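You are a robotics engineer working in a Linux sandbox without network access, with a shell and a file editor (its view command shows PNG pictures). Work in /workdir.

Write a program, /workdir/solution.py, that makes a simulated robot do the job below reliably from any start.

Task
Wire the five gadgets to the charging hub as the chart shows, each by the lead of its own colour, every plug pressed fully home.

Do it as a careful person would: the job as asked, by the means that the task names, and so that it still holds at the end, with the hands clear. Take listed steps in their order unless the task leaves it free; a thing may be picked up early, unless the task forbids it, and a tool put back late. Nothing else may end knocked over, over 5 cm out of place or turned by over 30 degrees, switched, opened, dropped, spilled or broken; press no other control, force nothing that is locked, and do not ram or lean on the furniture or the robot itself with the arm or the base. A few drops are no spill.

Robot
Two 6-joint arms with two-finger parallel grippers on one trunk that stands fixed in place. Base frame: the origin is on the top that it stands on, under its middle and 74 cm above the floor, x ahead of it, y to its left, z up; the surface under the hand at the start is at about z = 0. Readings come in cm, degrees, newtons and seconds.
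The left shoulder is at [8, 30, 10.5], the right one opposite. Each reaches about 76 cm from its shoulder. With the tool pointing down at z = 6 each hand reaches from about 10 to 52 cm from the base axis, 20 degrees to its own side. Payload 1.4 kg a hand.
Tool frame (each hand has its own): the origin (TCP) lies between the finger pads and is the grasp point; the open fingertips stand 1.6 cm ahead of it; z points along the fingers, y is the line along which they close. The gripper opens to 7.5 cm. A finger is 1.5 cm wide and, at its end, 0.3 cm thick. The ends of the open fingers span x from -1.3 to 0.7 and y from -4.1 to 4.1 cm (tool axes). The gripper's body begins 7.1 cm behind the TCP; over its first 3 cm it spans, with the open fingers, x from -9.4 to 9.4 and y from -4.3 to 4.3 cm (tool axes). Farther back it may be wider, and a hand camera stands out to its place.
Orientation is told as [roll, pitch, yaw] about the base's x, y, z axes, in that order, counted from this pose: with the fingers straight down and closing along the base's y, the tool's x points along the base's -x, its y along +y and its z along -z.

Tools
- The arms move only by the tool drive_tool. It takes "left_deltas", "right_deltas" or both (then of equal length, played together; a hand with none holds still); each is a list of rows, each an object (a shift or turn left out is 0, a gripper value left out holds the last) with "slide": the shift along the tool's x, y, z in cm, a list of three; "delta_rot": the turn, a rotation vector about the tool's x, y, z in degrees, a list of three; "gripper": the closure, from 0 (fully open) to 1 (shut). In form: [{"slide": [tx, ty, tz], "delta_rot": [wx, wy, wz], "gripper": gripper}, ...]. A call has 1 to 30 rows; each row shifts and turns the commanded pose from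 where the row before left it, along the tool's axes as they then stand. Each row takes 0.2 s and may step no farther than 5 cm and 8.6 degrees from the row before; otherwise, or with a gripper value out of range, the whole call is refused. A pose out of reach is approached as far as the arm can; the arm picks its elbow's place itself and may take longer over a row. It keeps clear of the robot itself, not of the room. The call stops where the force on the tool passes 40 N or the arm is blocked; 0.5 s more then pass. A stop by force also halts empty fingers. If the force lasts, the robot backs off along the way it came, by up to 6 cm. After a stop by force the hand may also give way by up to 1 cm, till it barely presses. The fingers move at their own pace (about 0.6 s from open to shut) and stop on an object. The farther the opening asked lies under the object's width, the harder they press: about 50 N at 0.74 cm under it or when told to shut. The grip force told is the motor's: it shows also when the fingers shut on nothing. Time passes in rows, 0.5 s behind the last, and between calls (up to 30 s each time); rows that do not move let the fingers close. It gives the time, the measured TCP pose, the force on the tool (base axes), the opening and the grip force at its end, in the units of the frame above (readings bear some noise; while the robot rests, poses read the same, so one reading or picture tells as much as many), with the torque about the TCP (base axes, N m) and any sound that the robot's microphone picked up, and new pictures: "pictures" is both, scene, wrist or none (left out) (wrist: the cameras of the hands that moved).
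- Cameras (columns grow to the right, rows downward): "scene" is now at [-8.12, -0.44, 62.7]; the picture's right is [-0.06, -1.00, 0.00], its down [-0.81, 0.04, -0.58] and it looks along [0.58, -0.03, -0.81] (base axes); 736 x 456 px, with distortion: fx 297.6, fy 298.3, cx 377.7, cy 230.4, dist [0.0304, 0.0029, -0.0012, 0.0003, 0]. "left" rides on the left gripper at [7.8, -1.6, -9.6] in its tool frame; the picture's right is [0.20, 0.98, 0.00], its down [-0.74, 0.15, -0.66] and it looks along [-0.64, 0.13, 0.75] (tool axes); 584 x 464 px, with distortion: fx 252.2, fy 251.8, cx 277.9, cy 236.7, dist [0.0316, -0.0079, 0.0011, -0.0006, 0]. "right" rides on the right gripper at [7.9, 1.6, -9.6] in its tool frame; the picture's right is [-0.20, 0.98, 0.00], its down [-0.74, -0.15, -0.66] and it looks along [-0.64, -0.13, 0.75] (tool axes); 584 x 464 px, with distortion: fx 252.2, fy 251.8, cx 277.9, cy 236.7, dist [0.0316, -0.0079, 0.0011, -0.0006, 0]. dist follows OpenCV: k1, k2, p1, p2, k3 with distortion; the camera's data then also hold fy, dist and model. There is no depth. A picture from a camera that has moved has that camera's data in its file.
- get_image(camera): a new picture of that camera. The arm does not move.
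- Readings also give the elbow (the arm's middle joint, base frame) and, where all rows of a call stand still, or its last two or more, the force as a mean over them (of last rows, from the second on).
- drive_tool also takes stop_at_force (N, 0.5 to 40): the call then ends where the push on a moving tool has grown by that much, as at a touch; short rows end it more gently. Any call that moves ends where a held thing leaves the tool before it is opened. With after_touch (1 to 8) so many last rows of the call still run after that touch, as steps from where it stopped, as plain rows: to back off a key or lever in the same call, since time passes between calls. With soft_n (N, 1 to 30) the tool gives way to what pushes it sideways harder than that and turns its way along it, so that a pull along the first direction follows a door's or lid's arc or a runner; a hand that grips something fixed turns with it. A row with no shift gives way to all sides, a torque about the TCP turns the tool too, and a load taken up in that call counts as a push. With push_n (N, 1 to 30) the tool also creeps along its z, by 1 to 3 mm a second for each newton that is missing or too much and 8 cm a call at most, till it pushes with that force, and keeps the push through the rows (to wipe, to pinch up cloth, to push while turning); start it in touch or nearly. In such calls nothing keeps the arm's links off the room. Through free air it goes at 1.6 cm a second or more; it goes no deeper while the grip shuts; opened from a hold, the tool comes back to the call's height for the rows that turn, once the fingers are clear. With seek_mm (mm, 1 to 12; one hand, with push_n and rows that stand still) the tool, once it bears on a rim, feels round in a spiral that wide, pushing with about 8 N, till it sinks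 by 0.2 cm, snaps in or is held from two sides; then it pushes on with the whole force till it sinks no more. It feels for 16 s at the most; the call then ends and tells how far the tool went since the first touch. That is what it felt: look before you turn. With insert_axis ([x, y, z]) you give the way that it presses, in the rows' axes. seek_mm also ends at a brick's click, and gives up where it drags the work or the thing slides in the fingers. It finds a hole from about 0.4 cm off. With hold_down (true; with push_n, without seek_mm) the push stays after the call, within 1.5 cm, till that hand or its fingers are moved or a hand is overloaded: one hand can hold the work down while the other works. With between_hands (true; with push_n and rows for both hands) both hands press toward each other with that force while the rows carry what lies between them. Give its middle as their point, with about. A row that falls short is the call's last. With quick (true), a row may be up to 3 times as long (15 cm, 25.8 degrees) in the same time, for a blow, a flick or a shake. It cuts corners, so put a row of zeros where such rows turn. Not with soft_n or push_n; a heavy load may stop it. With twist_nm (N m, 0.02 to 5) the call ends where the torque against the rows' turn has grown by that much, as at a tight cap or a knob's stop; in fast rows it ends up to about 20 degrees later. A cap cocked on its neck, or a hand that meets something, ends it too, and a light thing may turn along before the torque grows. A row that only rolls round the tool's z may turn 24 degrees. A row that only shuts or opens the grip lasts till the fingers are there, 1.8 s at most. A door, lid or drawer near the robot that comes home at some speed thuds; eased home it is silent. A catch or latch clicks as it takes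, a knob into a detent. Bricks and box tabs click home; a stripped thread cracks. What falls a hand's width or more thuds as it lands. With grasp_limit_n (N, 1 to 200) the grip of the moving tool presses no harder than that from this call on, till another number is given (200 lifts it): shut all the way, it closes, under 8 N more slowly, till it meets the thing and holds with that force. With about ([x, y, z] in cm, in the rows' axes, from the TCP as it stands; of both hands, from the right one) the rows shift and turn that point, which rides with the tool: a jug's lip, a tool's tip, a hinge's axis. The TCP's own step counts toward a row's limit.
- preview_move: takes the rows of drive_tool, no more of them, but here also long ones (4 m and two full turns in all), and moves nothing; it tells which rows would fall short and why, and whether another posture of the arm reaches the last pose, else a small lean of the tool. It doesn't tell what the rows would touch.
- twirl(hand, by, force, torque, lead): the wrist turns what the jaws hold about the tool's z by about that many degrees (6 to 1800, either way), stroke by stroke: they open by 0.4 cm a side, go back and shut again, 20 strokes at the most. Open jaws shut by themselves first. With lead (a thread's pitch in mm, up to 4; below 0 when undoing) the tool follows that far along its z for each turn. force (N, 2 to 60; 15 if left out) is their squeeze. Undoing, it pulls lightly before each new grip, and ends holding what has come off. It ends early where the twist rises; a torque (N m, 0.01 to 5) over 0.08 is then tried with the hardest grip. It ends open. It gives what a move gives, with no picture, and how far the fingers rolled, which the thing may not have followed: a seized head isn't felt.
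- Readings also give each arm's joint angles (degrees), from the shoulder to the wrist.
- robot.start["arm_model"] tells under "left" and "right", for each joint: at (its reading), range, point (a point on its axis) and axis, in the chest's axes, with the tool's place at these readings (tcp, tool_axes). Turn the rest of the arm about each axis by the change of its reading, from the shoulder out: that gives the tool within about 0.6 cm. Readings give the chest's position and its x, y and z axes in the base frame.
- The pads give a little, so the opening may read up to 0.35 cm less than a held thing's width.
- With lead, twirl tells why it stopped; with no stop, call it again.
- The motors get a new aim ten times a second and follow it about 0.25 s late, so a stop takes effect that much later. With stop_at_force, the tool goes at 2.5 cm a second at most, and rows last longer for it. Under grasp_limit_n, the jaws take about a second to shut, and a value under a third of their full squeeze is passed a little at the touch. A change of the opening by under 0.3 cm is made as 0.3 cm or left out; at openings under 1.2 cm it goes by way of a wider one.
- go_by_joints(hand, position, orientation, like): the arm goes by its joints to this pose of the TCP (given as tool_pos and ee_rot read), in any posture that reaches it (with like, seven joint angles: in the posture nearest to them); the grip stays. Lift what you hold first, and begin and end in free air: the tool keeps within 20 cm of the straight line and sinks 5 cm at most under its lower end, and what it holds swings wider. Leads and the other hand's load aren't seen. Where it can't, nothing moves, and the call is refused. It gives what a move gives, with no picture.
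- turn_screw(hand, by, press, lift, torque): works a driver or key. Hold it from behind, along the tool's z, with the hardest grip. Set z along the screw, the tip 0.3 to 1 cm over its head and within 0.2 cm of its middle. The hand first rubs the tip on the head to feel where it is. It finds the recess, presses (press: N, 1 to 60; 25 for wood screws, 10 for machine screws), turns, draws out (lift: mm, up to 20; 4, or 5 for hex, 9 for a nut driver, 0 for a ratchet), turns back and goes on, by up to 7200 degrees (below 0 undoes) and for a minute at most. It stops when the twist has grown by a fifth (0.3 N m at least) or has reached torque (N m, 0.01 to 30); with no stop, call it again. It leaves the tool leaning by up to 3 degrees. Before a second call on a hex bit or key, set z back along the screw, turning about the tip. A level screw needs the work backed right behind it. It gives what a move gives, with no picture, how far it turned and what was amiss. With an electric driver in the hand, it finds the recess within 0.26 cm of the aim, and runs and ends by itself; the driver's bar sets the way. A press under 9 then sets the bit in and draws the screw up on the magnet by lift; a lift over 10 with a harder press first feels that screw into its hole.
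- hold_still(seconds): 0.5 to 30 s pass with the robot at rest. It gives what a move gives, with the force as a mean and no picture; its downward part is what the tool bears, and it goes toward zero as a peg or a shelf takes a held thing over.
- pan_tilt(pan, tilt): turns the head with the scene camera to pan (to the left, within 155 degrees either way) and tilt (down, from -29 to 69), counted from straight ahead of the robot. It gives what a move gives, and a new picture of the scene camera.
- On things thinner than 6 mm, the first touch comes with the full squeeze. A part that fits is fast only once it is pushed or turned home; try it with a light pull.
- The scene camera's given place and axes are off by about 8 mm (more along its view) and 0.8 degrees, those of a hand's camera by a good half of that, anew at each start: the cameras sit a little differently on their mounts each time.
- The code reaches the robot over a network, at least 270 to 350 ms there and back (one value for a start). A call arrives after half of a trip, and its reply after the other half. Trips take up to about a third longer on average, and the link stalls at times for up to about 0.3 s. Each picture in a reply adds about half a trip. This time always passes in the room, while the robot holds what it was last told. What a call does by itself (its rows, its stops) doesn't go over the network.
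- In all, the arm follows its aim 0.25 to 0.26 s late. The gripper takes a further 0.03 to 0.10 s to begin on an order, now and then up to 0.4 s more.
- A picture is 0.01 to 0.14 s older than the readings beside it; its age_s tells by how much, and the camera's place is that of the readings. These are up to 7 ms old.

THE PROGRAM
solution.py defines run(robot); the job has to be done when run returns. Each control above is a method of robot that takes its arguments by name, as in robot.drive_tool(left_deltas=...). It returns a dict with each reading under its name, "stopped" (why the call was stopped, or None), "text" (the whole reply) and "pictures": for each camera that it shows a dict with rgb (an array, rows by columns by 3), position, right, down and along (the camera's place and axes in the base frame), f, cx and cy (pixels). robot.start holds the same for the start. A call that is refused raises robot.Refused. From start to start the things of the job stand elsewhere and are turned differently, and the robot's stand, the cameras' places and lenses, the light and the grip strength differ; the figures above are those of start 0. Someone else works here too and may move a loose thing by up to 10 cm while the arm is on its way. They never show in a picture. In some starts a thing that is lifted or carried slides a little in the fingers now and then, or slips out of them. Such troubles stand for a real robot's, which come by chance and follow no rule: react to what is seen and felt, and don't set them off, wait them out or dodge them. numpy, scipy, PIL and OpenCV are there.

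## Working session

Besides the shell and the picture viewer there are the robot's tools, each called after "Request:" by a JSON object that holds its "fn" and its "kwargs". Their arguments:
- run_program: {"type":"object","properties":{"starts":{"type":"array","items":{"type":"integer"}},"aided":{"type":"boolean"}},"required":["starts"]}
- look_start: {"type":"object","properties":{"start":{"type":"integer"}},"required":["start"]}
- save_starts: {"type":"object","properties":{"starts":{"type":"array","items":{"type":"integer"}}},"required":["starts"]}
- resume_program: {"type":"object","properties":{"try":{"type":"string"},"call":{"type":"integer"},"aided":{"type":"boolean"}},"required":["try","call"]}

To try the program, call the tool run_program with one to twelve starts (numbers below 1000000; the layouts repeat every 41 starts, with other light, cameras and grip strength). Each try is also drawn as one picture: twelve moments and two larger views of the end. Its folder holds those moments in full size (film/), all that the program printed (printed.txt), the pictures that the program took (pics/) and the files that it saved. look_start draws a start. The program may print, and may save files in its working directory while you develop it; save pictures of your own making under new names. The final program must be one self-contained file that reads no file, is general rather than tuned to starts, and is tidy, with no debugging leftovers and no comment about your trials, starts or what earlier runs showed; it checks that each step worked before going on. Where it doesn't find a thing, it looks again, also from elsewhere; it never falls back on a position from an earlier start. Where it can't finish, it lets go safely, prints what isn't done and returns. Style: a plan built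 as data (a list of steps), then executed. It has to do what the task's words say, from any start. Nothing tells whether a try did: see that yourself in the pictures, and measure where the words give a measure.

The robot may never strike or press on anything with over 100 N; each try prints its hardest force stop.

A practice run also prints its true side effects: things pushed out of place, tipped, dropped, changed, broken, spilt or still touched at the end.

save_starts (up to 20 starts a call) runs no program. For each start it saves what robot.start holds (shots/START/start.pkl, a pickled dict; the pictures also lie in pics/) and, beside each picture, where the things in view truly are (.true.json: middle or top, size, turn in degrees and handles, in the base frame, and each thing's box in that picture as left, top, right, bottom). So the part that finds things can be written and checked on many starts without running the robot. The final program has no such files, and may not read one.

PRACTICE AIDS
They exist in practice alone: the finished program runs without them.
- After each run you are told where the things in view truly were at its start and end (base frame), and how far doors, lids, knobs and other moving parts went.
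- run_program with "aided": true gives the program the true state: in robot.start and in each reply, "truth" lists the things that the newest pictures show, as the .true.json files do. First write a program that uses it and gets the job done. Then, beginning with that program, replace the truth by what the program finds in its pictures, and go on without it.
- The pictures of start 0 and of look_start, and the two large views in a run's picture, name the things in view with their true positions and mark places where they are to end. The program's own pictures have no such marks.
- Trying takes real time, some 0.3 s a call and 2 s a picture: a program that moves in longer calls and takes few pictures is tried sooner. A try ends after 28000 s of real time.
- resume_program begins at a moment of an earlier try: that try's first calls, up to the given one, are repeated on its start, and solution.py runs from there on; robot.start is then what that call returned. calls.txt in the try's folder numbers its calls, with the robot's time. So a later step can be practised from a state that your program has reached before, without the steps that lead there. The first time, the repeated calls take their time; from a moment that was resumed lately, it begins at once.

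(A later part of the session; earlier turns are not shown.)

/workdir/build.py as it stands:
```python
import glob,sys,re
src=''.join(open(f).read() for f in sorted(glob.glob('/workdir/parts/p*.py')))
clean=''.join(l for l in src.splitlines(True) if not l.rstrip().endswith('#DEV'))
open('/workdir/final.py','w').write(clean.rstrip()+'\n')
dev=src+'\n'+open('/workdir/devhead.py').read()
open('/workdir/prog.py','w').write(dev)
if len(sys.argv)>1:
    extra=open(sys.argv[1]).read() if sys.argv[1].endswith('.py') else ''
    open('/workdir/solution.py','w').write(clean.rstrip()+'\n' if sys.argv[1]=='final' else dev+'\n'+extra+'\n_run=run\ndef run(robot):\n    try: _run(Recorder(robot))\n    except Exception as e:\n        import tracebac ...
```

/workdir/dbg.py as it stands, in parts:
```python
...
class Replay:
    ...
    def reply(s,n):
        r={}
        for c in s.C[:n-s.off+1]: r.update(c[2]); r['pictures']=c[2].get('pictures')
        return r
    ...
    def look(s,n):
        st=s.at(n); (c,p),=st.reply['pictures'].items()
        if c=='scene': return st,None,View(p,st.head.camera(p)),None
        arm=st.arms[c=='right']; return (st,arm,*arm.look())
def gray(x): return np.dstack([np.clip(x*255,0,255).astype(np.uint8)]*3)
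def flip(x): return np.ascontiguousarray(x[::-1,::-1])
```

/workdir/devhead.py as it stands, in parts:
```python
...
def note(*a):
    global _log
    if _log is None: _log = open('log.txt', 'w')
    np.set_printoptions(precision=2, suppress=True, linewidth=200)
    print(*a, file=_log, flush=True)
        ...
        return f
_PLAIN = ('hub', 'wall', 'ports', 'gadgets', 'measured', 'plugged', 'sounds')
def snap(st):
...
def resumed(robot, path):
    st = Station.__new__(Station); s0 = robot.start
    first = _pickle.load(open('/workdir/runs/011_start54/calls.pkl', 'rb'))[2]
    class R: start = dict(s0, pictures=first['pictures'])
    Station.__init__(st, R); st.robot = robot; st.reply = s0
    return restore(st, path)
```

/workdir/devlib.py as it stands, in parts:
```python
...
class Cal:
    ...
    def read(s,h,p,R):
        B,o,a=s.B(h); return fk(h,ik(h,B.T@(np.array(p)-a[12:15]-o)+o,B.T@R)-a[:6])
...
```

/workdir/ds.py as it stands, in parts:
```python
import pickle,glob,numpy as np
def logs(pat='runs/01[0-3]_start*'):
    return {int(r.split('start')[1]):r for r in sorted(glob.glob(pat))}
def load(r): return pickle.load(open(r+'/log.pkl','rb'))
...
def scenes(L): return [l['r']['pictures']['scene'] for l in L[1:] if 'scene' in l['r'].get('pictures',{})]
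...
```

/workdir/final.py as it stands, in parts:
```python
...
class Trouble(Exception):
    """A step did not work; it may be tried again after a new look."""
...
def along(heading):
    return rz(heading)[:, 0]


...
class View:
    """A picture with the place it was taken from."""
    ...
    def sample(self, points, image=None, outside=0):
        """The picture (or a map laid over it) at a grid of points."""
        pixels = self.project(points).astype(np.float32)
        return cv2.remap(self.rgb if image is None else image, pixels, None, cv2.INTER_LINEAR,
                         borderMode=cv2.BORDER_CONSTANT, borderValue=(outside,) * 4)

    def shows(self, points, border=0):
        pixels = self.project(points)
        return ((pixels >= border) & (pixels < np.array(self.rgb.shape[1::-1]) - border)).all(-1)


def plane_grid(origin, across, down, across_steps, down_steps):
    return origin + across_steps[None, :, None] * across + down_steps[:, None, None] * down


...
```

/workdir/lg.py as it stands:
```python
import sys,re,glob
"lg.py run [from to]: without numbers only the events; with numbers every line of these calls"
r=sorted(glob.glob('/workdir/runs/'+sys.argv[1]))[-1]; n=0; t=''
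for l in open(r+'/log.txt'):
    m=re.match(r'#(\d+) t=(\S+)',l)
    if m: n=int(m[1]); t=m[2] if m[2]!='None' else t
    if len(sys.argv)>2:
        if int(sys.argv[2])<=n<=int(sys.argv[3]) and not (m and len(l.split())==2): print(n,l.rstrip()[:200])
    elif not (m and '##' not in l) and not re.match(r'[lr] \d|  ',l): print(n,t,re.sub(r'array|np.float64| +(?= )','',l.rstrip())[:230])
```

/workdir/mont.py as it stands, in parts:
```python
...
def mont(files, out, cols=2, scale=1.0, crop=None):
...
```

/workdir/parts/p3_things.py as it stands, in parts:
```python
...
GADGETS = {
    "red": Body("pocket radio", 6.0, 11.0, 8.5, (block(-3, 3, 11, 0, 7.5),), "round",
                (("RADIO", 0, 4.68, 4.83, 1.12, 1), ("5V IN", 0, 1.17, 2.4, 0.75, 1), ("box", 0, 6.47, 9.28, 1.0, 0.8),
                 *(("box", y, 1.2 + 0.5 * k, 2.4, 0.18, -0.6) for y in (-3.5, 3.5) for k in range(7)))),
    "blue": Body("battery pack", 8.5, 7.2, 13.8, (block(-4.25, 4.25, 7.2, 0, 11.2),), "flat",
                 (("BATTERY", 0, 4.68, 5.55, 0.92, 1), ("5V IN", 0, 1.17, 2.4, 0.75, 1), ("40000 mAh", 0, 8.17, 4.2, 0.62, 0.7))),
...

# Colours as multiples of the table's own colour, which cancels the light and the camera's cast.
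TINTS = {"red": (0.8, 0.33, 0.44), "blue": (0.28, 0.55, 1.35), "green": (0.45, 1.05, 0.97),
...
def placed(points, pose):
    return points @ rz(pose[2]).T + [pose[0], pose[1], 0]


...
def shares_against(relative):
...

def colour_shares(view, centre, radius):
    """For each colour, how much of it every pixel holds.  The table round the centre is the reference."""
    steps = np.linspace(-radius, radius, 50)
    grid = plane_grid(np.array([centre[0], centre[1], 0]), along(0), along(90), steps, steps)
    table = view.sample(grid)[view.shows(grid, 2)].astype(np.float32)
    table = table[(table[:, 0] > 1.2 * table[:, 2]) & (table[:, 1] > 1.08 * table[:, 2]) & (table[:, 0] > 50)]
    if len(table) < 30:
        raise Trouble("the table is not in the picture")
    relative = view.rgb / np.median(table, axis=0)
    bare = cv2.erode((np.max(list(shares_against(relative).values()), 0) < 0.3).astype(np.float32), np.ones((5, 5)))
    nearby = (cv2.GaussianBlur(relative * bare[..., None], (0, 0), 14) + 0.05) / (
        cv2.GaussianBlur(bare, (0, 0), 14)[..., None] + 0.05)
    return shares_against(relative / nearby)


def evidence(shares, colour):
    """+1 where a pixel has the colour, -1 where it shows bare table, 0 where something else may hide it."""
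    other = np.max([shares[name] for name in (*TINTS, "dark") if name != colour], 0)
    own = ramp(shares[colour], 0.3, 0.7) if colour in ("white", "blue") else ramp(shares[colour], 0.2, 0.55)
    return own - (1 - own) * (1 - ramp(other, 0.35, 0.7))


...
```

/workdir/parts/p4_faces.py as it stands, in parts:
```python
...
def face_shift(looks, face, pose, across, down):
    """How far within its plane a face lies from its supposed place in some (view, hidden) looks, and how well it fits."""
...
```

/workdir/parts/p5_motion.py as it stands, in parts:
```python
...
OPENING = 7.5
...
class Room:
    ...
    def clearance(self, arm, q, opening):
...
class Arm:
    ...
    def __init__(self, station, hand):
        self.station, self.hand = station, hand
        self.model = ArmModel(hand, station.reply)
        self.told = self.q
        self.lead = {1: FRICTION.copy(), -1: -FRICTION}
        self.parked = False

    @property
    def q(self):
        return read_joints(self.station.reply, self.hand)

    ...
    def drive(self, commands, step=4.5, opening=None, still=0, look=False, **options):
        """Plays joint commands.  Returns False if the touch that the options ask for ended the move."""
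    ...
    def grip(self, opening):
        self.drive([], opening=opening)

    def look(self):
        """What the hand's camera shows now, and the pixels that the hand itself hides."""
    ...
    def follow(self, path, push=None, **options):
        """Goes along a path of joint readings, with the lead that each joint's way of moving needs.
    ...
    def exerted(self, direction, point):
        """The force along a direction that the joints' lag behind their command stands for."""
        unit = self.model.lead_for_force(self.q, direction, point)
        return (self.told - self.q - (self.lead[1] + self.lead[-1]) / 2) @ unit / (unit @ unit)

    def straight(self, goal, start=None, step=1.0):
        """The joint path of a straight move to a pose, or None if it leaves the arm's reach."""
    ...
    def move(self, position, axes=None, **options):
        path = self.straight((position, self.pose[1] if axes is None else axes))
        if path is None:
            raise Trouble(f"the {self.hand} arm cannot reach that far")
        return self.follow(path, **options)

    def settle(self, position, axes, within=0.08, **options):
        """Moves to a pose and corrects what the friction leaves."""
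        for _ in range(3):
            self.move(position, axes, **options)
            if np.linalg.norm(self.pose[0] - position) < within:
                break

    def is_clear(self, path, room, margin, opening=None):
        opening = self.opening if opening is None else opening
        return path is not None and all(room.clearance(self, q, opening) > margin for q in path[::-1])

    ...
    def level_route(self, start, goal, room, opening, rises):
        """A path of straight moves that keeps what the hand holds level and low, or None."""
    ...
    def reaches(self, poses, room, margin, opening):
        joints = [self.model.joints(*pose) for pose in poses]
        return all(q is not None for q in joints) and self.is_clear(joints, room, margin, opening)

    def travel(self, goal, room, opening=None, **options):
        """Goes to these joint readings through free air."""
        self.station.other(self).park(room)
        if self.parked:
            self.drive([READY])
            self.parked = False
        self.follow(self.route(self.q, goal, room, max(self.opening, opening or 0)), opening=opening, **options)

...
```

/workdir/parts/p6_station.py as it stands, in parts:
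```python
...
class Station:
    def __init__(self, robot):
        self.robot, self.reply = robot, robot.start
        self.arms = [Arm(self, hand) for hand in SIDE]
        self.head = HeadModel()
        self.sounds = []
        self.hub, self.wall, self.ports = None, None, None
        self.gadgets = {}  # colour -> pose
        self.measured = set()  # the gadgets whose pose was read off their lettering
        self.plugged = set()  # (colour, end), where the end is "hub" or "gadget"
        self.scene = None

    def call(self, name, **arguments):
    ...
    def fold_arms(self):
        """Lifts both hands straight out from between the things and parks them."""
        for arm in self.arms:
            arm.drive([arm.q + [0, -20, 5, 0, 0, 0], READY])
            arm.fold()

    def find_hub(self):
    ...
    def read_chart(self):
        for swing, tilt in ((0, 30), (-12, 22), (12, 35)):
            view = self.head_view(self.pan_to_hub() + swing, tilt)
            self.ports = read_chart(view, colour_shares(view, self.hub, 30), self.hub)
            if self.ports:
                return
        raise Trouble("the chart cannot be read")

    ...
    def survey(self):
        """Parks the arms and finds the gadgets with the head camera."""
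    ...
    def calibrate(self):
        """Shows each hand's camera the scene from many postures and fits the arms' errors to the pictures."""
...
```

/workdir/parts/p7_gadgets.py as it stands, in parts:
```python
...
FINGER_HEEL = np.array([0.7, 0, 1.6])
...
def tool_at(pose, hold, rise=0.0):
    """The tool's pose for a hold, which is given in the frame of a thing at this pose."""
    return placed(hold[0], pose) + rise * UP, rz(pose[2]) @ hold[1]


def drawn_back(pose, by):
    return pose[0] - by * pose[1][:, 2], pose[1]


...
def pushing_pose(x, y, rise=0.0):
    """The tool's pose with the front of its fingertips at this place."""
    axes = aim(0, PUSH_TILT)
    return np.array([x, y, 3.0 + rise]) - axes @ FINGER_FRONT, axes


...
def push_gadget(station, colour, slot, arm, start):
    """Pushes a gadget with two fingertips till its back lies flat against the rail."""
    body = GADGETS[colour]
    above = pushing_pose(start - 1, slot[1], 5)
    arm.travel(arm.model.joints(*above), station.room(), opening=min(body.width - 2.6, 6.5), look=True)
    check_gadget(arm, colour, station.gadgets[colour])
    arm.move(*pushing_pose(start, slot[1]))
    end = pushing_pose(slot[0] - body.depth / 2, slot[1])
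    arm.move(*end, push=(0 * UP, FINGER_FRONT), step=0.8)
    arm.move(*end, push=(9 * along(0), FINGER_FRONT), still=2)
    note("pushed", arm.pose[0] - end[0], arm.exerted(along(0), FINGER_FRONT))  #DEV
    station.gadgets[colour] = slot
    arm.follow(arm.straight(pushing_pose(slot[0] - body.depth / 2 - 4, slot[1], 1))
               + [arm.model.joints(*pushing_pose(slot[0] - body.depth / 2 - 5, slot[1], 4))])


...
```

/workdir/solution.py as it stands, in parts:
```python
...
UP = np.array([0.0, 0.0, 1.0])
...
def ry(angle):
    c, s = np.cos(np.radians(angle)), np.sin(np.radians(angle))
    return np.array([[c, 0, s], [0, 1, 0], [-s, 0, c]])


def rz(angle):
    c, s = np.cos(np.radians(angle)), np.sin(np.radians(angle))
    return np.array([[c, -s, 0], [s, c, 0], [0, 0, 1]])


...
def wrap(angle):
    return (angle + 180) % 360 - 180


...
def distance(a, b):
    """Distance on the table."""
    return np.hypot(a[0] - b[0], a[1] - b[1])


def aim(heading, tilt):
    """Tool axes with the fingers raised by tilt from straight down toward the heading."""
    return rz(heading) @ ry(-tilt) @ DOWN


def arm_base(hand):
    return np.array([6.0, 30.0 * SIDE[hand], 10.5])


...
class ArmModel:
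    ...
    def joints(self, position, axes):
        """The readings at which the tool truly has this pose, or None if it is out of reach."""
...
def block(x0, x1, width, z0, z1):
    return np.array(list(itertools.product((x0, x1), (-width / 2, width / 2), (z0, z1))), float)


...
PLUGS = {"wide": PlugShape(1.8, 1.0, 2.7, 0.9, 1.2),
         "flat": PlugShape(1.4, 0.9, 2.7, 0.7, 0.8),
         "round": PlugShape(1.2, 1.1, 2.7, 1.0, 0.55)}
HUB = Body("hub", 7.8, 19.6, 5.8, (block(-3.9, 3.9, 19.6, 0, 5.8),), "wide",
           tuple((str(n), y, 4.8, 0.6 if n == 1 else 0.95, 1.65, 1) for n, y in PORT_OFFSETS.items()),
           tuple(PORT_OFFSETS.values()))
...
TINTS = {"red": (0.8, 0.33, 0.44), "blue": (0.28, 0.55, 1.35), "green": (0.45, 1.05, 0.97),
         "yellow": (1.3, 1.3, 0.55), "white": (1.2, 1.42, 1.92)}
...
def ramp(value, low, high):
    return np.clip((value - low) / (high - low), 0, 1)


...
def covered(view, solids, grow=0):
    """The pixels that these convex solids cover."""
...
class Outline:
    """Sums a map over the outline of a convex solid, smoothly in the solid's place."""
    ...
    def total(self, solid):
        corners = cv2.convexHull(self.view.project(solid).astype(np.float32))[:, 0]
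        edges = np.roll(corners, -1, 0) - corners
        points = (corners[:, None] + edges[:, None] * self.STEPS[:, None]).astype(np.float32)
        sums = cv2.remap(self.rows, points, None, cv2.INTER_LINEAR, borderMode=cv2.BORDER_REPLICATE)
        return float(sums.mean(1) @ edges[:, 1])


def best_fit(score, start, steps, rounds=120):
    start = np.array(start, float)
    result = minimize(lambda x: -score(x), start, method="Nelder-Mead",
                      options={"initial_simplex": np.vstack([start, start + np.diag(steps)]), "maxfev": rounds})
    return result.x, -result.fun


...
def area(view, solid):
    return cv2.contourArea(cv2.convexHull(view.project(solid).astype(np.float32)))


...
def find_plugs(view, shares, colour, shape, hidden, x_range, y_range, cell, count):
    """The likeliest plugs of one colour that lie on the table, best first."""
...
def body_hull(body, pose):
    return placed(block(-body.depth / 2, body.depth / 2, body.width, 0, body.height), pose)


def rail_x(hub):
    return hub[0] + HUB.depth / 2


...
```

```bash
cd /workdir && python3 - <<'EOF'
p='/workdir/parts/p3_things.py'; s=open(p).read()
a=s.index('def colour_shares('); b=s.index('def evidence(')
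s=s[:a]+'''def colour_shares(view, centre, radius):
    """For each colour, how much of it every pixel holds.  The table round the centre is the reference."""
    steps = np.linspace(-radius, radius, 70)
    grid = plane_grid(np.array([centre[0], centre[1], 0]), along(0), along(90), steps, steps)
    table = view.sample(grid)[view.shows(grid, 2)].astype(np.float32)
    table = table[(abs(table[:, 1:] - table[:, :1] * WOOD) < table[:, :1] * [0.12, 0.17]).all(1) & (table[:, 0] > 55)]
    if len(table) < 20:
        raise Trouble("the table is not in the picture")
    relative = view.rgb / np.median(table, axis=0)
    smooth = cv2.blur(relative, (3, 3))
    bare = (np.ptp(smooth, axis=2) < 0.16 * smooth.mean(2)) & (smooth.mean(2) > 0.45)
    bare = cv2.erode(bare.astype(np.float32), np.ones((5, 5)))
    nearby = (cv2.GaussianBlur(relative * bare[..., None], (0, 0), 14) + 0.05) / (
        cv2.GaussianBlur(bare, (0, 0), 14)[..., None] + 0.05)
    return shares_against(relative / nearby)


'''+s[b:]
s=s.replace('''# Colours as multiples of the table's own colour''','''WOOD = np.array([0.8, 0.56])  # the table's green and blue as shares of its red
# Colours as multiples of the table's own colour''')
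open(p,'w').write(s)
EOF
python3 build.py && cat > t2.py <<'EOF'
from dbg import *
R=Replay('013_start0'); out=[]
for n,c,pose in ((50,'red',(44.89,32.49,-4.27)),(59,'yellow',(45.62,-22.58,5.2)),(64,'green',(42.58,-37.47,-19.72))):
    st,arm,v,h=R.look(n); sh=colour_shares(v,pose,20); e=evidence(sh,c)*~h
    out+=[flip(gray(sh[c])),flip(gray(e/2+.5))]
    f=placed(np.array([[[-GADGETS[c].depth/2,y,z] for y in (-2.5,2.5) for z in (1.5,3)]]),pose); t=placed(np.array([[[-7,y,0] for y in (-2.5,2.5,4)]]),pose)
    print(c,v.sample(f)[0].tolist(),v.sample(t)[0].tolist())
mont(out[::2]+out[1::2],'v/a.png',3,.6)
for s,r in logs().items():
    if s<53:
        p=scenes(load(r))[-1]; v=View(p); g=plane_grid(np.zeros(3),along(0),along(90),np.arange(15,38.),np.arange(-20,40.)); m=np.median(v.sample(g).reshape(-1,3),0); print('%.2f %.2f'%tuple(m[1:]/m[0]),end=' | ')
EOF
python3 t2.py
```

```text
red [[76, 30, 18], [76, 25, 21], [72, 19, 10], [75, 18, 11]] [[142, 108, 72], [65, 47, 29], [66, 46, 30]]
yellow [[129, 90, 12], [137, 96, 16], [143, 100, 9], [149, 106, 6]] [[113, 109, 70], [97, 72, 44], [34, 62, 37]]
green [[43, 80, 41], [62, 93, 48], [50, 82, 44], [55, 86, 47]] [[0, 0, 0], [0, 0, 0], [0, 0, 0]]
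0.81 0.56 | 0.84 0.63 | Traceback (most recent call last):
  File "/workdir/t2.py", line 11, in <module>
    p=scenes(load(r))[-1]; v=View(p); g=plane_grid(np.zeros(3),along(0),along(90),np.arange(15,38.),np.arange(-20,40.)); m=np.median(v.sample(g).reshape(-1,3),0); print('%.2f %.2f'%tuple(m[1:]/m[0]),end=' | ')
             ~~~~^^^
  File "/workdir/ds.py", line 4, in load
    def load(r): return pickle.load(open(r+'/log.pkl','rb'))
                                    ~~~~^^^^^^^^^^^^^^^^^^^
FileNotFoundError: [Errno 2] No such file or directory: 'runs/012_start43/log.pkl'
```

View /workdir/v/a.png

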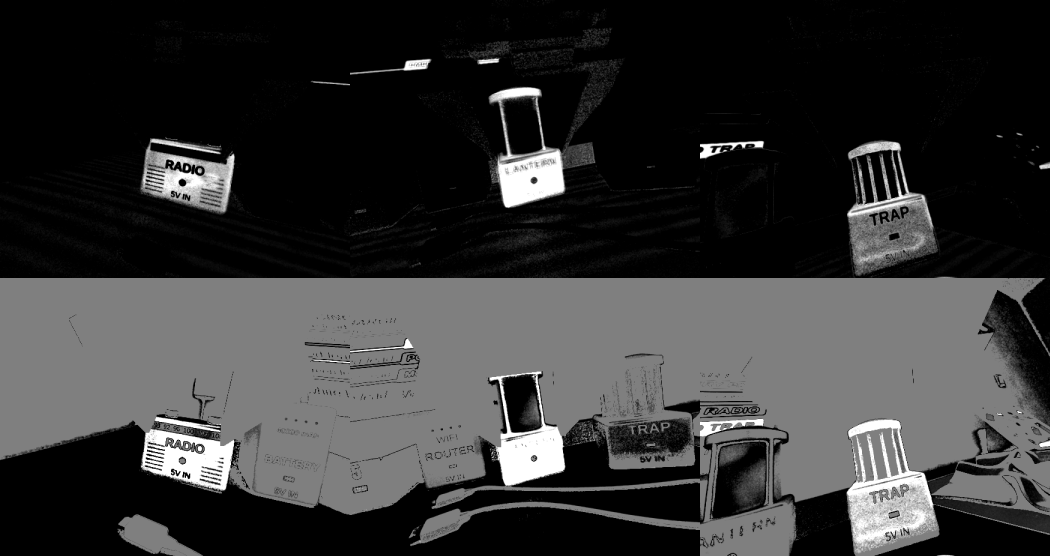

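```bash
cd /workdir && sed -i "s#runs/01\[0-3\]_start\*#runs/010_start*#" ds.py && cat >> parts/p4_faces.py <<'EOF'


def find_held(view, shares, colour, shape, pose):
    """Corrects the pose (place, axes) of a plug in the hand by its outline from behind; also gives the fit."""
    half, rise = shape.width / 2 - 0.04, shape.height / 2 - 0.03
    seen = np.array([(x, y, z) for y in (-half, half) for x, z in ((-shape.length, -rise), (-shape.length, rise), (-0.05, rise))])

    def moved(values):
        return pose[0] + pose[1] @ values[:3], pose[1] @ ry(values[3])

    def solid(values):
        place, axes = moved(values)
        return place + seen @ axes.T

    own = cv2.blur(shares[colour], (2, 2))
    level = max(np.percentile(own[covered(view, [solid(np.zeros(4))])], 70), 0.25)
    outline = Outline(view, 2 * ramp(own, 0.25 * level, 0.75 * level).astype(np.float32) - 1)
    size = area(view, solid(np.zeros(4)))

    def score(values):
        return outline.total(solid(values)) / size - 0.01 * ((values / [0.3, 0.4, 0.4, 4]) ** 2).sum()

    values, fit = max((best_fit(score, (0, 0, z, 0), (0.2, 0.1, 0.1, 3), 200) for z in (0, -0.4, 0.4)), key=lambda fit: fit[1])
    note("held", values, round(fit, 2), round(level, 2))  #DEV
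    return moved(values), fit
EOF
cat > parts/p8_plugs.py <<'EOF'


# ---------------------------------------------------------------- plugging in

ENDS = ("hub", "gadget")
PLUG_TILT = 42
HOVER = 6.5
CARRY = 3.5
STAND_OFF = 6.0
PRESSES = (4, 8, 12, 16, 20, 24, 28)
AIM_OFFSETS = ((0, 0), (0, 0.15), (0, -0.15), (0.15, 0), (-0.15, 0))


def plug_shape(colour, end):
    return PLUGS["wide" if end == "hub" else GADGETS[colour].socket]


def plug_hold(heading=0, tilt=PLUG_TILT):
    """The tool's pose in a lying plug's frame, with the fingertips on the table beside its handle."""
    axes = aim(heading, tilt)
    return -1.35 * along(0) - (0.9 - 0.006 * tilt) * along(heading) - axes @ FINGER_HEEL, axes


def fixed_solids(station):
    """The hub, the gadgets and the plugs that are already in."""
    return [body_hull(HUB, station.hub), *(body_hull(GADGETS[colour], pose) for colour, pose in station.gadgets.items()),
            *(station.socket(*plug)[2] + block(-4.0, 0, 2.0, -0.7, 0.7) for plug in station.plugged)]


def free_plugs(station, colour, scene):
    """The poses of a lead's loose plugs in a head view, by their ends."""
    view, hidden, shares = scene
    ends = [end for end in ENDS if (colour, end) not in station.plugged]
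    found = find_plugs(view, shares, colour, plug_shape(colour, ends[-1]), hidden | covered(view, fixed_solids(station), 1),
                       (0, rail_x(station.hub)), (station.hub[1] - 52, station.wall), 0.2, 5)
    note("  plugs", colour, [(s.pose.round(1).tolist(), round(float(s.quality), 2), round(float(s.breadth), 2)) for s in found])  #DEV
    found = [sighting for sighting in found if sighting.quality > 0.35][:len(ends)]
    found.sort(key=lambda sighting: -sighting.breadth)
    if len(found) < len(ends):
        ends = ends[::-1] if found and found[0].breadth < 1.5 else ends
    for known_colour, known_end, place in station.identified:
        for sighting, end in zip(found, ends):
            if known_colour == colour and distance(sighting.pose, place) < 1.5 and end != known_end:
                ends = ends[::-1]
                break
    return {end: sighting.pose for end, sighting in zip(ends, found)}


def clutter(station, colour, points):
    """How much of anything but this lead lies at these points of the table."""
    view, hidden, shares = station.scene
    others = np.max([shares[name] for name in TINTS if name != colour], 0)
    return view.sample(points + 0.3 * UP, np.maximum(others, hidden.astype(np.float32)), outside=1).max(-1)


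def facing(socket, heading, held, gap, across=0.0, rise=0.0):
    """The tool's pose that holds the front of a plug's handle this far before a socket."""
    axes = rz(heading) @ held[1].T
    return socket + rz(heading) @ [-gap, across, rise] - axes @ held[0], axes


def held_as_planned(shape):
    place, axes = plug_hold()
    return (shape.height / 2 * UP - place) @ axes, axes.T


def viewpoints(station, colour, end, held):
    """Poses from which the hand's camera sees both the socket and, against another colour, the plug."""
    body, pose, socket = station.socket(colour, end)
    inward = np.sign(station.hub[1] - pose[1])
    offsets = (0.0,) if end == "hub" else (inward * (body.width / 2 + 1.8), -inward * (body.width / 2 + 1.8))
    return [facing(socket, pose[2], held, STAND_OFF, across, 1.0) for across in offsets]


def can_take(arm, pose, hold, room, slack=0):
    return arm.reaches([tool_at(pose + [0, 0, twist], hold, rise) for twist in {-slack, slack} for rise in (0, HOVER)],
                       room, 0.2, 3.5)


def arms_for_socket(station, colour, end):
    _, pose, socket = station.socket(colour, end)
    held = held_as_planned(plug_shape(colour, end))
    poses = [facing(socket, pose[2], held, gap) for gap in (0.5, STAND_OFF)] + viewpoints(station, colour, end, held)[:1]
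    return [arm for arm in sorted(station.arms, key=lambda arm: distance(arm_base(arm.hand), socket))
            if arm.reaches(poses, station.room(), -0.3, 2.0)]


def take_plug(station, arm, colour, end, pose, hold):
    """Looks at a lying plug from close by and grips it.  Gives the pose it had."""
    shape = plug_shape(colour, end)
    arm.travel(arm.model.joints(*tool_at(pose, hold, HOVER)), station.room(), opening=shape.width + 1.5, look=True)
    view, hidden = arm.look()
    middle = placed(np.array([-1.35, 0, 0]), pose)
    found = find_plugs(view, colour_shares(view, middle, 14), colour, shape, hidden | covered(view, fixed_solids(station)),
                       (middle[0] - 4.5, middle[0] + 4.5), (middle[1] - 4.5, middle[1] + 4.5), 0.1, 3)
    note("close look", pose, [(np.round(s.pose - pose, 2).tolist(), round(float(s.quality), 2), round(float(s.breadth), 2)) for s in found])  #DEV
    found = [s for s in found if s.quality > 0.3 and distance(s.middle, middle) < 1.5 and abs(wrap(s.pose[2] - pose[2])) < 25]
    if not found:
        raise Trouble(f"the {colour} plug is no longer where it was")
    pose = found[0].pose
    arm.settle(*tool_at(pose, hold, 1.6), within=0.12, step=2.0)
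    arm.move(*tool_at(pose, hold, -0.25), push=(0 * UP, FINGER_HEEL), step=0.7)
    note("down", arm.pose[0] - tool_at(pose, hold)[0], arm.force)  #DEV
    arm.grip(0)
    note("width", arm.opening, shape.width)  #DEV
    if abs(arm.opening + 0.1 - shape.width) > 0.2:
        other = ENDS[end == ENDS[0]]
        if abs(arm.opening + 0.1 - plug_shape(colour, other).width) < 0.15:
            station.identified.append((colour, other, pose))
        raise Trouble(f"the fingers did not close on the {colour} plug for the {end}")
    return pose


def put_plug_down(arm, pose, hold, shape):
    arm.move(*tool_at(pose, hold, 0.1), step=1.0)
    arm.grip(shape.width + 1.5)
    arm.move(*tool_at(pose, hold, HOVER), step=2.0)


def plan_relay(station, colour, end, pose):
    """A way to lay a plug where an arm that reaches its socket can take it from behind."""
    room, socket = station.room(floor=-5), station.socket(colour, end)[2]
    other = (colour, ENDS[end == ENDS[0]])
    grips = [(arm, hold) for tilt in (PLUG_TILT, 20, 0) for heading in (0, 180) for arm in station.arms
             for hold in [plug_hold(heading, tilt)] if can_take(arm, pose, hold, room, 4)]
    goals = np.array(list(itertools.product(np.arange(12, station.hub[0] - 11, 3), pose[1] + np.arange(-36, 37, 3),
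                                            np.arange(-75, 76, 15))))
    beside = np.array([(x, y, 0) for x in (-3.2, -2, -0.8, 0.4) for y in (-1.8, -0.6, 0.6, 1.8)])
    cost = (0.6 * np.hypot(*(goals - pose).T[:2]) + 0.6 * np.hypot(*(goals - socket).T[:2]) + 0.08 * abs(goals[:, 2])
            + 0.04 * abs(wrap(goals[:, 2] - pose[2]))
            + 40 * clutter(station, colour, np.array([placed(beside, goal) for goal in goals])))
    if other in station.plugged:
        cost += 3 * np.maximum(np.hypot(*(goals - station.socket(*other)[2]).T[:2]) - 22, 0)
    takers = arms_for_socket(station, colour, end)
    for goal in goals[np.argsort(cost)]:
        behind = goal - 5 * np.r_[along(goal[2])[:2], 0]
        if any(can_take(arm, goal, plug_hold(), room, 15) for arm in takers):
            for arm, hold in grips:
                if can_take(arm, goal, hold, room) and can_take(arm, behind, hold, room):
                    if arm.level_route(tool_at(pose, hold, CARRY), tool_at(behind, hold, 2), room, 2.0, (0,)):
                        return arm, hold, behind, goal
    raise Trouble(f"no arm can bring the {colour} plug within reach")


def carry_plug(station, arm, goal):
    position, axes = arm.pose
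    lifted = position + max(CARRY + 1.7 - position[2], 0) * UP, axes
    path = arm.level_route(lifted, goal, station.room(), arm.opening, (0, 4))
    if path is None:
        raise Trouble(f"the {arm.hand} arm has no low way for the plug")
    arm.follow((arm.straight(lifted) or []) + path, step=2.5, look=True)


def relay(station, colour, end, pose):
    arm, hold, behind, goal = plan_relay(station, colour, end, pose)
    note("RELAY", colour, end, pose, goal, arm.hand, hold[1][:, 2])  #DEV
    take_plug(station, arm, colour, end, pose, hold)
    carry_plug(station, arm, tool_at(behind, hold, 2))
    arm.move(*tool_at(goal, hold, 1.2), step=1.5)
    put_plug_down(arm, goal, hold, plug_shape(colour, end))


def sight(station, arm, colour, end, held):
    """Measures the socket and the plug in the hand from one picture."""
    body, pose, socket = station.socket(colour, end)
    shape = plug_shape(colour, end)
    if abs(arm.opening + 0.1 - shape.width) > 0.25:
        raise Trouble(f"the {colour} plug has slipped")
    view, hidden = arm.look()
    position, axes = arm.pose
    (place, plug_axes), fit = find_held(view, colour_shares(view, socket - [10, 0, 0], 12), colour, shape,
                                        (position + axes @ held[0], axes @ held[1]))
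    if fit < 0.4:
        raise Trouble(f"the {colour} plug sits askew in the fingers")
    plug = place + block(-3.6, 0, shape.width, -0.6, 0.6) @ plug_axes.T
    shift, fit = face_shift([(view, hidden | covered(view, [plug]))], body.face, pose, 1.2, 0.7)
    note("face", shift, round(float(fit), 2))  #DEV
    if fit < 0.4:
        raise Trouble(f"the {body.name} is no longer where it was")
    return socket + shift, ((place - position) @ axes, axes.T @ plug_axes)


def press_home(station, arm, socket, heading, held, shape):
    """Slides the tip into the socket and presses harder and harder till the plug snaps in."""
    def gap():
        position, axes = arm.pose
        note("  tip", (position + axes @ held[0] - socket) @ rz(heading), round(arm.exerted(along(heading), held[0]), 1), arm.force)  #DEV
        return (socket - position - axes @ held[0]) @ along(heading)

    def press(at, force):
        arm.move(*facing(socket, heading, held, at), push=(force * along(heading), held[0]), step=1.0, still=1)

    arm.move(*facing(socket, heading, held, shape.tip + 2.0), step=2.0)
    arm.move(*facing(socket, heading, held, shape.tip + 1.0), step=0.8)
    arm.settle(*facing(socket, heading, held, shape.tip + 0.4), within=0.06, step=0.5)
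    gap()
    snaps = station.sounds.count("snap")
    arm.move(*facing(socket, heading, held, shape.tip - 0.45), push=(0 * UP, held[0]), step=0.3, still=1)
    for force in PRESSES:
        press(np.clip(gap() + 0.03 * force - 0.15, 0, shape.tip), force)
        if station.sounds.count("snap") > snaps:
            note("SNAPPED", force)  #DEV
            press(np.clip(gap() + 0.03 * force, -0.3, shape.tip), 3)
            gap()
            arm.look()  #DEV
            return True
    gap()
    arm.look()  #DEV
    press(shape.tip - 0.3, 2)
    arm.move(*facing(socket, heading, held, shape.tip + 2.0), step=1.0)
    return False


def insert(station, arm, colour, end):
    shape, heading = plug_shape(colour, end), station.socket(colour, end)[1][2]
    held = held_as_planned(shape)
    for across, rise in AIM_OFFSETS:
        carry_plug(station, arm, viewpoints(station, colour, end, held)[0])
        socket, held = sight(station, arm, colour, end, held)
        if press_home(station, arm, socket + rz(heading) @ [0, across, rise], heading, held, shape):
            station.plugged.add((colour, end))
            arm.grip(shape.width + 1.4)
            position, axes = arm.pose
            arm.follow(arm.straight((position + 3 * UP - 0.5 * along(heading), axes)), step=1.5)
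            arm.move(position + 6 * UP - 4 * along(heading), axes)
            return
    raise Trouble(f"the {colour} plug does not go into the {end}")


def connect(station, colour, end):
    """Plugs one end of a lead into its socket."""
    for _ in range(4):
        station.survey()
        pose = free_plugs(station, colour, station.scene).get(end)
        if pose is None:
            raise Trouble(f"the {colour} plug for the {end} is nowhere to be seen")
        takers = [arm for arm in arms_for_socket(station, colour, end)
                  if can_take(arm, pose, plug_hold(), station.room(floor=-5), 4)]
        if takers:
            note("TAKE", colour, end, pose, takers[0].hand)  #DEV
            take_plug(station, takers[0], colour, end, pose, plug_hold())
            return insert(station, takers[0], colour, end)
        relay(station, colour, end, pose)
    raise Trouble(f"the {colour} plug does not stay where it is laid")
EOF
cat > parts/p9_run.py <<'EOF'


# ---------------------------------------------------------------- the plan

@dataclass(frozen=True)
class Step:
    title: str
    action: object
    arguments: tuple = ()


def let_go(station):
    """Sets down whatever a hand holds and lifts the hand clear."""
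    for arm in station.arms:
        if not arm.parked:
            position, axes = arm.pose
            try:
                if station.reply[arm.hand + "_gripper_force"] > 5 and arm.opening > 0.4:
                    arm.move(position * [1, 1, 0] + arm.rest_height * UP, axes, step=1.0)
                arm.grip(min(arm.opening + 1.6, OPENING))
                position, axes = arm.pose
                for goal in ((position + 7 * UP, axes), drawn_back((position, axes), 9), (position - [6, 0, -2], axes)):
                    path = arm.straight(goal)
                    if arm.is_clear(path, station.room(floor=-5), min(0, station.room(floor=-5).clearance(arm, arm.q, arm.opening)) - 0.1):
                        arm.follow(path, step=2.0)
                        break
            except Trouble as trouble:
                note("let_go", trouble)  #DEV
                continue


def wiring_plan(station):
    """The leads nearest to the sockets come first, and of each the end with the shorter way."""
    plugs = {colour: free_plugs(station, colour, station.scene) for colour in GADGETS}
    plan = []
    for colour in sorted(plugs, key=lambda colour: -max((pose[0] for pose in plugs[colour].values()), default=0)):
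        ways = {end: distance(pose, station.socket(colour, end)[2]) for end, pose in plugs[colour].items()}
        for end in sorted(ENDS, key=lambda end: ways.get(end, 100)):
            target = f"port {station.ports[colour]}" if end == "hub" else f"the {GADGETS[colour].name}"
            plan.append(Step(f"plug the {colour} lead into {target}", connect, (colour, end)))
    return plan


def execute(station, plan, rounds):
    """Runs the steps; one that fails is tried again after the others.  Gives those that stay undone."""
    for _ in range(rounds):
        failed = []
        for step in plan:
            try:
                note("STEP", step.title)  #DEV
                step.action(station, *step.arguments)
            except Trouble as trouble:
                note("TROUBLE", trouble)  #DEV
                let_go(station)
                failed.append(step)
        plan = failed
    return plan


def finish(station):
    execute(station, [Step("stand the gadgets against the rail", stand_gadgets)], 2)
    for step in execute(station, wiring_plan(station), 2):
        print("Not done:", step.title)
    station.survey()


def run(robot):
    station = Station(robot)
    station.fold_arms()
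    station.find_hub()
    station.read_chart()
    station.calibrate()
    finish(station)
EOF
python3 - <<'EOF'
p='/workdir/parts/p6_station.py'; s=open(p).read()
s=s.replace('''        self.scene = None
''','''        self.identified = []  # (colour, end, place) of plugs that the fingers have told apart
        self.scene = None
''')
open(p,'w').write(s)
p='/workdir/parts/p5_motion.py'; s=open(p).read()
s=s.replace('''        self.parked = False

    @property
    def q(''','''        self.parked = False
        self.rest_height = 0.0  # the height of the TCP at which what it holds stands on the table

    @property
    def q(''')
s=s.replace('''        self.drive([], opening=opening)
''','''        self.drive([], opening=opening)
        self.rest_height = self.pose[0][2]
''')
open(p,'w').write(s)
p='/workdir/parts/p7_gadgets.py'; s=open(p).read()
s=s.replace("np.array([x, y, 3.0 + rise])","np.array([x, y, 2.7 + rise])").replace("end = pushing_pose(slot[0] - body.depth / 2, slot[1])","end = pushing_pose(slot[0] - body.depth / 2 + 0.5, slot[1])")
open(p,'w').write(s)
p='/workdir/devhead.py'; s=open(p).read()
s=s.replace("'plugged', 'sounds')","'plugged', 'sounds', 'identified')")
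open(p,'w').write(s)
EOF
cat > res.sh <<'EOF'
#!/bin/bash
# res.sh run call [code]: solution.py that goes on from a saved state
cat > /workdir/x.py <<EOT
def run(robot):
    station = resumed(robot, '/workdir/runs/$1/state$2.pkl')
    ${3:-finish(station)}
EOT
cd /workdir && python3 build.py x.py && python3 -c "import prog"
EOF
chmod +x res.sh; ./res.sh 013_start0 42; sed -n 40,45p runs/013_start0/calls.txt | cut -c1-100
```

```text
40 101.5 s drive_tool
41 102.7 s go_by_joints
42 107.7 s drive_tool
43 120.9 s pan_tilt
44 128.5 s drive_tool
45 131.0 s drive_tool
```

Request:
{"fn": "resume_program", "kwargs": {"try": "runs/013_start0", "call": 42}}

```text
start 0: the program ran to its end; ended at 1956 s after 878 calls; force stops 0; side effects: none; picture: runs/014_start0/film.png
truly, at the start (base frame, cm): red lead middle [21.7, 26.8, 0.2]; red small plug middle [23.9, 40.2, 0.6], turned 0.0 degrees; blue lead middle [30.1, 24.4, 0.2]; blue wide plug middle [29.6, 34.5, 0.5], turned -10.0 degrees; blue small plug middle [33.9, 33.6, 0.5], turned -10.0 degrees; white lead middle [24.0, -9.8, 0.2]; white wide plug middle [21.2, -0.1, 0.5], turned 4.0 degrees; white small plug middle [25.6, 0.0, 0.5], turned 4.0 degrees; yellow lead middle [15.7, -26.2, 0.2]; yellow wide plug middle [13.3, -12.3, 0.5], turned 1.0 degrees; yellow small plug middle [17.7, -12.2, 0.6], turned 1.0 degrees; green lead middle [35.9, -27.3, 0.2]; green wide plug middle [37.0, -13.8, 0.5], turned 12.0 degrees; green small plug middle [41.3, -13.0, 0.5], turned 12.0 degrees; emergency lantern middle [45.6, -22.6, 7.5], turned -85.0 degrees; pocket radio middle [45.0, 32.5, 4.3], turned -94.0 degrees
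truly, at the end (base frame, cm): red lead middle [30.3, 12.1, 0.6]; red wide plug middle [34.7, 3.1, 0.5], turned -135.0 degrees; red small plug middle [38.6, 25.6, 0.6], turned -34.0 degrees; blue lead middle [32.1, 13.2, 0.9]; blue wide plug middle [42.0, 11.7, 2.8], turned -90.0 degrees; blue small plug middle [39.5, 18.4, 0.5], turned -83.0 degrees; white lead middle [28.7, -7.8, 0.5]; white wide plug middle [37.8, -4.3, 0.6], turned -69.0 degrees; white small plug middle [36.7, -2.6, 0.6], turned -56.0 degrees; yellow lead middle [24.9, -4.0, 0.4]; yellow wide plug middle [38.8, 7.9, 0.6], turned -88.0 degrees; yellow small plug middle [36.2, -16.4, 0.6], turned -104.0 degrees; green lead middle [29.7, -12.6, 0.2]; green wide plug middle [40.0, 1.1, 0.5], turned -54.0 degrees; green small plug middle [43.7, -12.5, 0.5], turned -23.0 degrees
Not done: plug the green lead into port 4
Not done: plug the green lead into the mosquito trap
Not done: plug the blue lead into the battery pack
Not done: plug the white lead into port 5
Not done: plug the white lead into the wifi router
Not done: plug the red lead into the pocket radio
Not done: plug the red lead into port 3
Not done: plug the yellow lead into the emergency lantern
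Not done: plug the yellow lead into port 2
```

```bash
cd /workdir; python3 lg.py 014_start0 | cut -c1-150 | head -110
```

```text
0  STEP stand the gadgets against the rail
0  SNAP 42
43 109.4 slots {'blue': ([46.85, 20.54, 0. ]), 'red': ([48.1 , 32.45, 0. ]), 'white': ([ 47.85, -12.24, 0. ]), 'yellow': ([ 47. , -22.62, 0. ]), 'gree
43 109.4 PUSH blue [46.85 20.54 3.35] [46.85 20.54 0. ] left
45 119.8 check_gadget blue [-0.14 0.01] 0.87
48 125.1 pushed [ 0.52 -0.24 0.38] 8.504850170293405
49 126.8 PUSH red [44.88 32.45 -4.64] [48.1 32.45 0. ] left
50 128.5 check_gadget red [0.76 0.2 ] 0.43
53 134.7 pushed [ 0.58 -0.17 0.31] 8.673360379469306
54 136.4 PUSH yellow [ 45.61 -22.62 4.88] [ 47. -22.62 0. ] right
59 152.7 check_gadget yellow [0.47 0.11] 0.62
62 158.4 pushed [0.61 0.05 0.38] 8.202507370662625
63 160.2 CARRY green [ 42.59 -37.39 -18.71] [ 45.7 -35.97 0. ] right [-1. 0. 7.4] [ 0.91 0. -0.42] 9
64 162.0 check_gadget green [ 0.99 -0.81] 0.45
70 171.5 weight 2.9149858793906427 [-0.59 0.13 0.59]
71 172.7 weight 4.6894776418338475 [-0.62 -0.04 0.6 ]
72 174.0 weight 5.248639320674052 [-0.01 0.12 1.59]
76 183.1 PUSH green [ 45.7 -35.97 0. ] [ 46.7 -35.97 0. ] right
77 184.8 check_gadget green [1.24 0.17] 0.58
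80 190.3 pushed [ 0.58 -0.04 0.35] 8.196393929919738
84 200.5 SNAP 84
85 201.8 slots {'blue': ([46.85, 20.56, 0. ]), 'red': ([48.1 , 32.48, 0. ]), 'white': ([ 47.85, -12.25, 0. ]), 'yellow': ([ 47. , -22.52, 0. ]), 'gree
85 201.8 STEP plug the green lead into port 4
85 201.8 SNAP 85
86 206.6 RELAY green hub [ 36.84 -12.65 103.13] [36. -6.65 0. ] right [ 0.34 0. -0.94]
88 218.4 close look [ 36.84 -12.65 103.13] [([-0.37, 0.38, -1.14], 1.0, 1.85), ([4.24, 1.29, -14.4], 0.43, 1.53)]
90 221.8 down [0.08 0.03 0.14] [ 1.6 -0.7 6.2]
91 223.1 width 1.72 1.8
99 244.6 SNAP 99
100 245.9 TAKE green hub [36.61 -5.57 39.19] right
102 256.3 close look [36.61 -5.57 39.19] [([0.0, 0.37, -1.83], 1.0, 1.84)]
106 262.4 down [-0.13 0.08 0.06] [-4. -3.7 9.4]
107 263.7 width 1.7 1.8
108 267.2 held [ 0.06 0.04 -0.27 5.43] 0.47 0.71
108 267.2 face [ 0. 0.28 -0.02] 0.55
123 295.4 held [ 0.13 -0.03 -0.05 1.56] 0.55 0.71
123 295.4 face [0. 0.14 0.02] 0.55
140 326.8 held [ 0.1 -0. -0.27 4.5 ] 0.6 0.7
140 326.8 face [0. 0.2 0.07] 0.57
157 358.5 held [ 0.06 -0.01 0.01 1.3 ] 0.64 0.64
157 358.5 face [0. 0.24 0.05] 0.59
174 389.3 held [ 0.17 0.03 0.41 -7.89] 0.66 0.63
174 389.3 face [ 0. 0.21 -0.01] 0.59
188 415.4 TROUBLE the green plug does not go into the hub
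191 420.5 STEP plug the green lead into the mosquito trap
194 429.6 SNAP 194
195 431.1 TROUBLE the green plug for the gadget is nowhere to be seen
195 431.1 STEP plug the blue lead into the battery pack
195 431.1 SNAP 195
196 435.1 TAKE blue gadget [34.09 35. 79.52] left
198 446.5 close look [34.09 35. 79.52] [([-4.39, 1.05, -6.83], 1.0, 2.11), ([-0.1, 0.11, -0.45], 1.0, 1.43)]
200 449.8 down [-0. -0.04 -0.04] [-0.9 -1. 6.1]
201 451.1 width 1.32 1.4
202 456.9 held [-0.04 0.24 0.25 -4.99] 0.83 0.82
202 456.9 face [ 0. 0.08 -0.17] 0.49
214 479.1 #214 t=479.1 ## ['stops so far: 1', 'stopped in row 6 (left hand): the arm was blocked; the commanded pose is now the measured one']
214 479.1 TROUBLE the left arm stopped: stopped in row 6 (left hand): the arm was blocked; the commanded pose is now the measured one
215 480.6 #215 t=480.6 ## ['stops so far: 1']
216 482.0 #216 t=482.0 ## ['stops so far: 1']
217 484.0 #217 t=484.0 ## ['stops so far: 1']
217 484.0 STEP plug the blue lead into port 1
218 486.5 #218 t=486.5 ## ['stops so far: 1']
219 487.7 #219 t=487.7 go_by_joints ## ['stops so far: 1']
220 492.8 #220 t=492.8 ## ['stops so far: 1']
220 492.8 SNAP 220
221 494.2 #221 t=494.2 pan_tilt scene ## ['stops so far: 1']
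221 494.2 TAKE blue hub [29.67 33.51 68.75] left
222 502.1 #222 t=502.1 ## ['stops so far: 1']
223 505.5 #223 t=505.5 left ## ['stops so far: 1']
223 505.5 close look [29.67 33.51 68.75] [([-0.06, 0.08, -2.78], 1.0, 1.91)]
224 507.3 #224 t=507.3 ## ['stops so far: 1']
225 508.4 #225 t=508.4 ## ['stops so far: 1']
226 509.5 #226 t=509.5 ## ['stops so far: 1']
227 511.2 #227 t=511.2 ## ['stops so far: 1']
227 511.2 down [-0.02 0.05 -0.01] [-1.2 -2.4 7.2]
228 512.5 #228 t=512.5 ## ['stops so far: 1']
228 512.5 width 1.7 1.8
229 517.4 #229 t=517.4 left ## ['stops so far: 1']
229 517.4 held [0.06 0.24 0.1 0.09] 0.77 0.77
229 517.4 face [-0. -0.11 -0.08] 0.6
230 519.1 #230 t=519.1 ## ['stops so far: 1']
231 520.3 #231 t=520.3 ## ['stops so far: 1']
232 521.6 #232 t=521.6 ## ['stops so far: 1']
233 523.1 #233 t=523.1 ## ['stops so far: 1']
234 524.5 #234 t=524.5 ## ['stops so far: 1']
235 526.4 #235 t=526.4 ## ['stops so far: 1']
236 528.5 #236 t=528.5 ## ['stops so far: 1']
237 530.6 #237 t=530.6 ## ['stops so far: 1']
238 532.5 #238 t=532.5 ## ['stops so far: 1']
239 534.4 #239 t=534.4 ## ['stops so far: 1']
240 536.3 #240 t=536.3 ## ['stops so far: 1']
241 538.2 #241 t=538.2 ## ['stops so far: 1']
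242 540.1 #242 t=540.1 ## ['stops so far: 1']
244 546.4 #244 t=546.4 ## ['stops so far: 1']
245 548.3 #245 t=548.3 ## ['stops so far: 1']
246 549.8 #246 t=549.8 left ## ['stops so far: 1']
246 549.8 held [ 0.05 -0.01 0.01 -0.52] 0.82 0.69
246 549.8 face [ 0. 0.01 -0.01] 0.65
247 551.5 #247 t=551.5 ## ['stops so far: 1']
248 552.8 #248 t=552.8 ## ['stops so far: 1']
249 554.1 #249 t=554.1 ## ['stops so far: 1']
250 555.2 #250 t=555.2 ## ['stops so far: 1']
251 556.5 #251 t=556.5 ## ['stops so far: 1']
252 558.8 #252 t=558.8 ## ['stops so far: 1']
253 560.9 #253 t=560.9 ## ['stops so far: 1']
254 562.8 #254 t=562.8 ## ['stops so far: 1']
255 564.6 #255 t=564.6 ## ['stops so far: 1']
256 566.7 #256 t=566.7 ## ['stops so far: 1']
257 568.5 #257 t=568.5 ## ['heard: snap', 'stops so far: 1']
257 568.5 SNAPPED 20Traceback (most recent call last):
  File "/workdir/lg.py", line 9, in <module>
    elif not (m and '##' not in l) and not re.match(r'[lr] \d|  ',l): print(n,t,re.sub(r'array|np.float64| +(?= )','',l.rstrip())[:230])
                                                                      ~~~~~^^^^^^^^^^^^^^^^^^^^^^^^^^^^^^^^^^^^^^^^^^^^^^^^^^^^^^^^^^^^^
BrokenPipeError: [Errno 32] Broken pipe
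```

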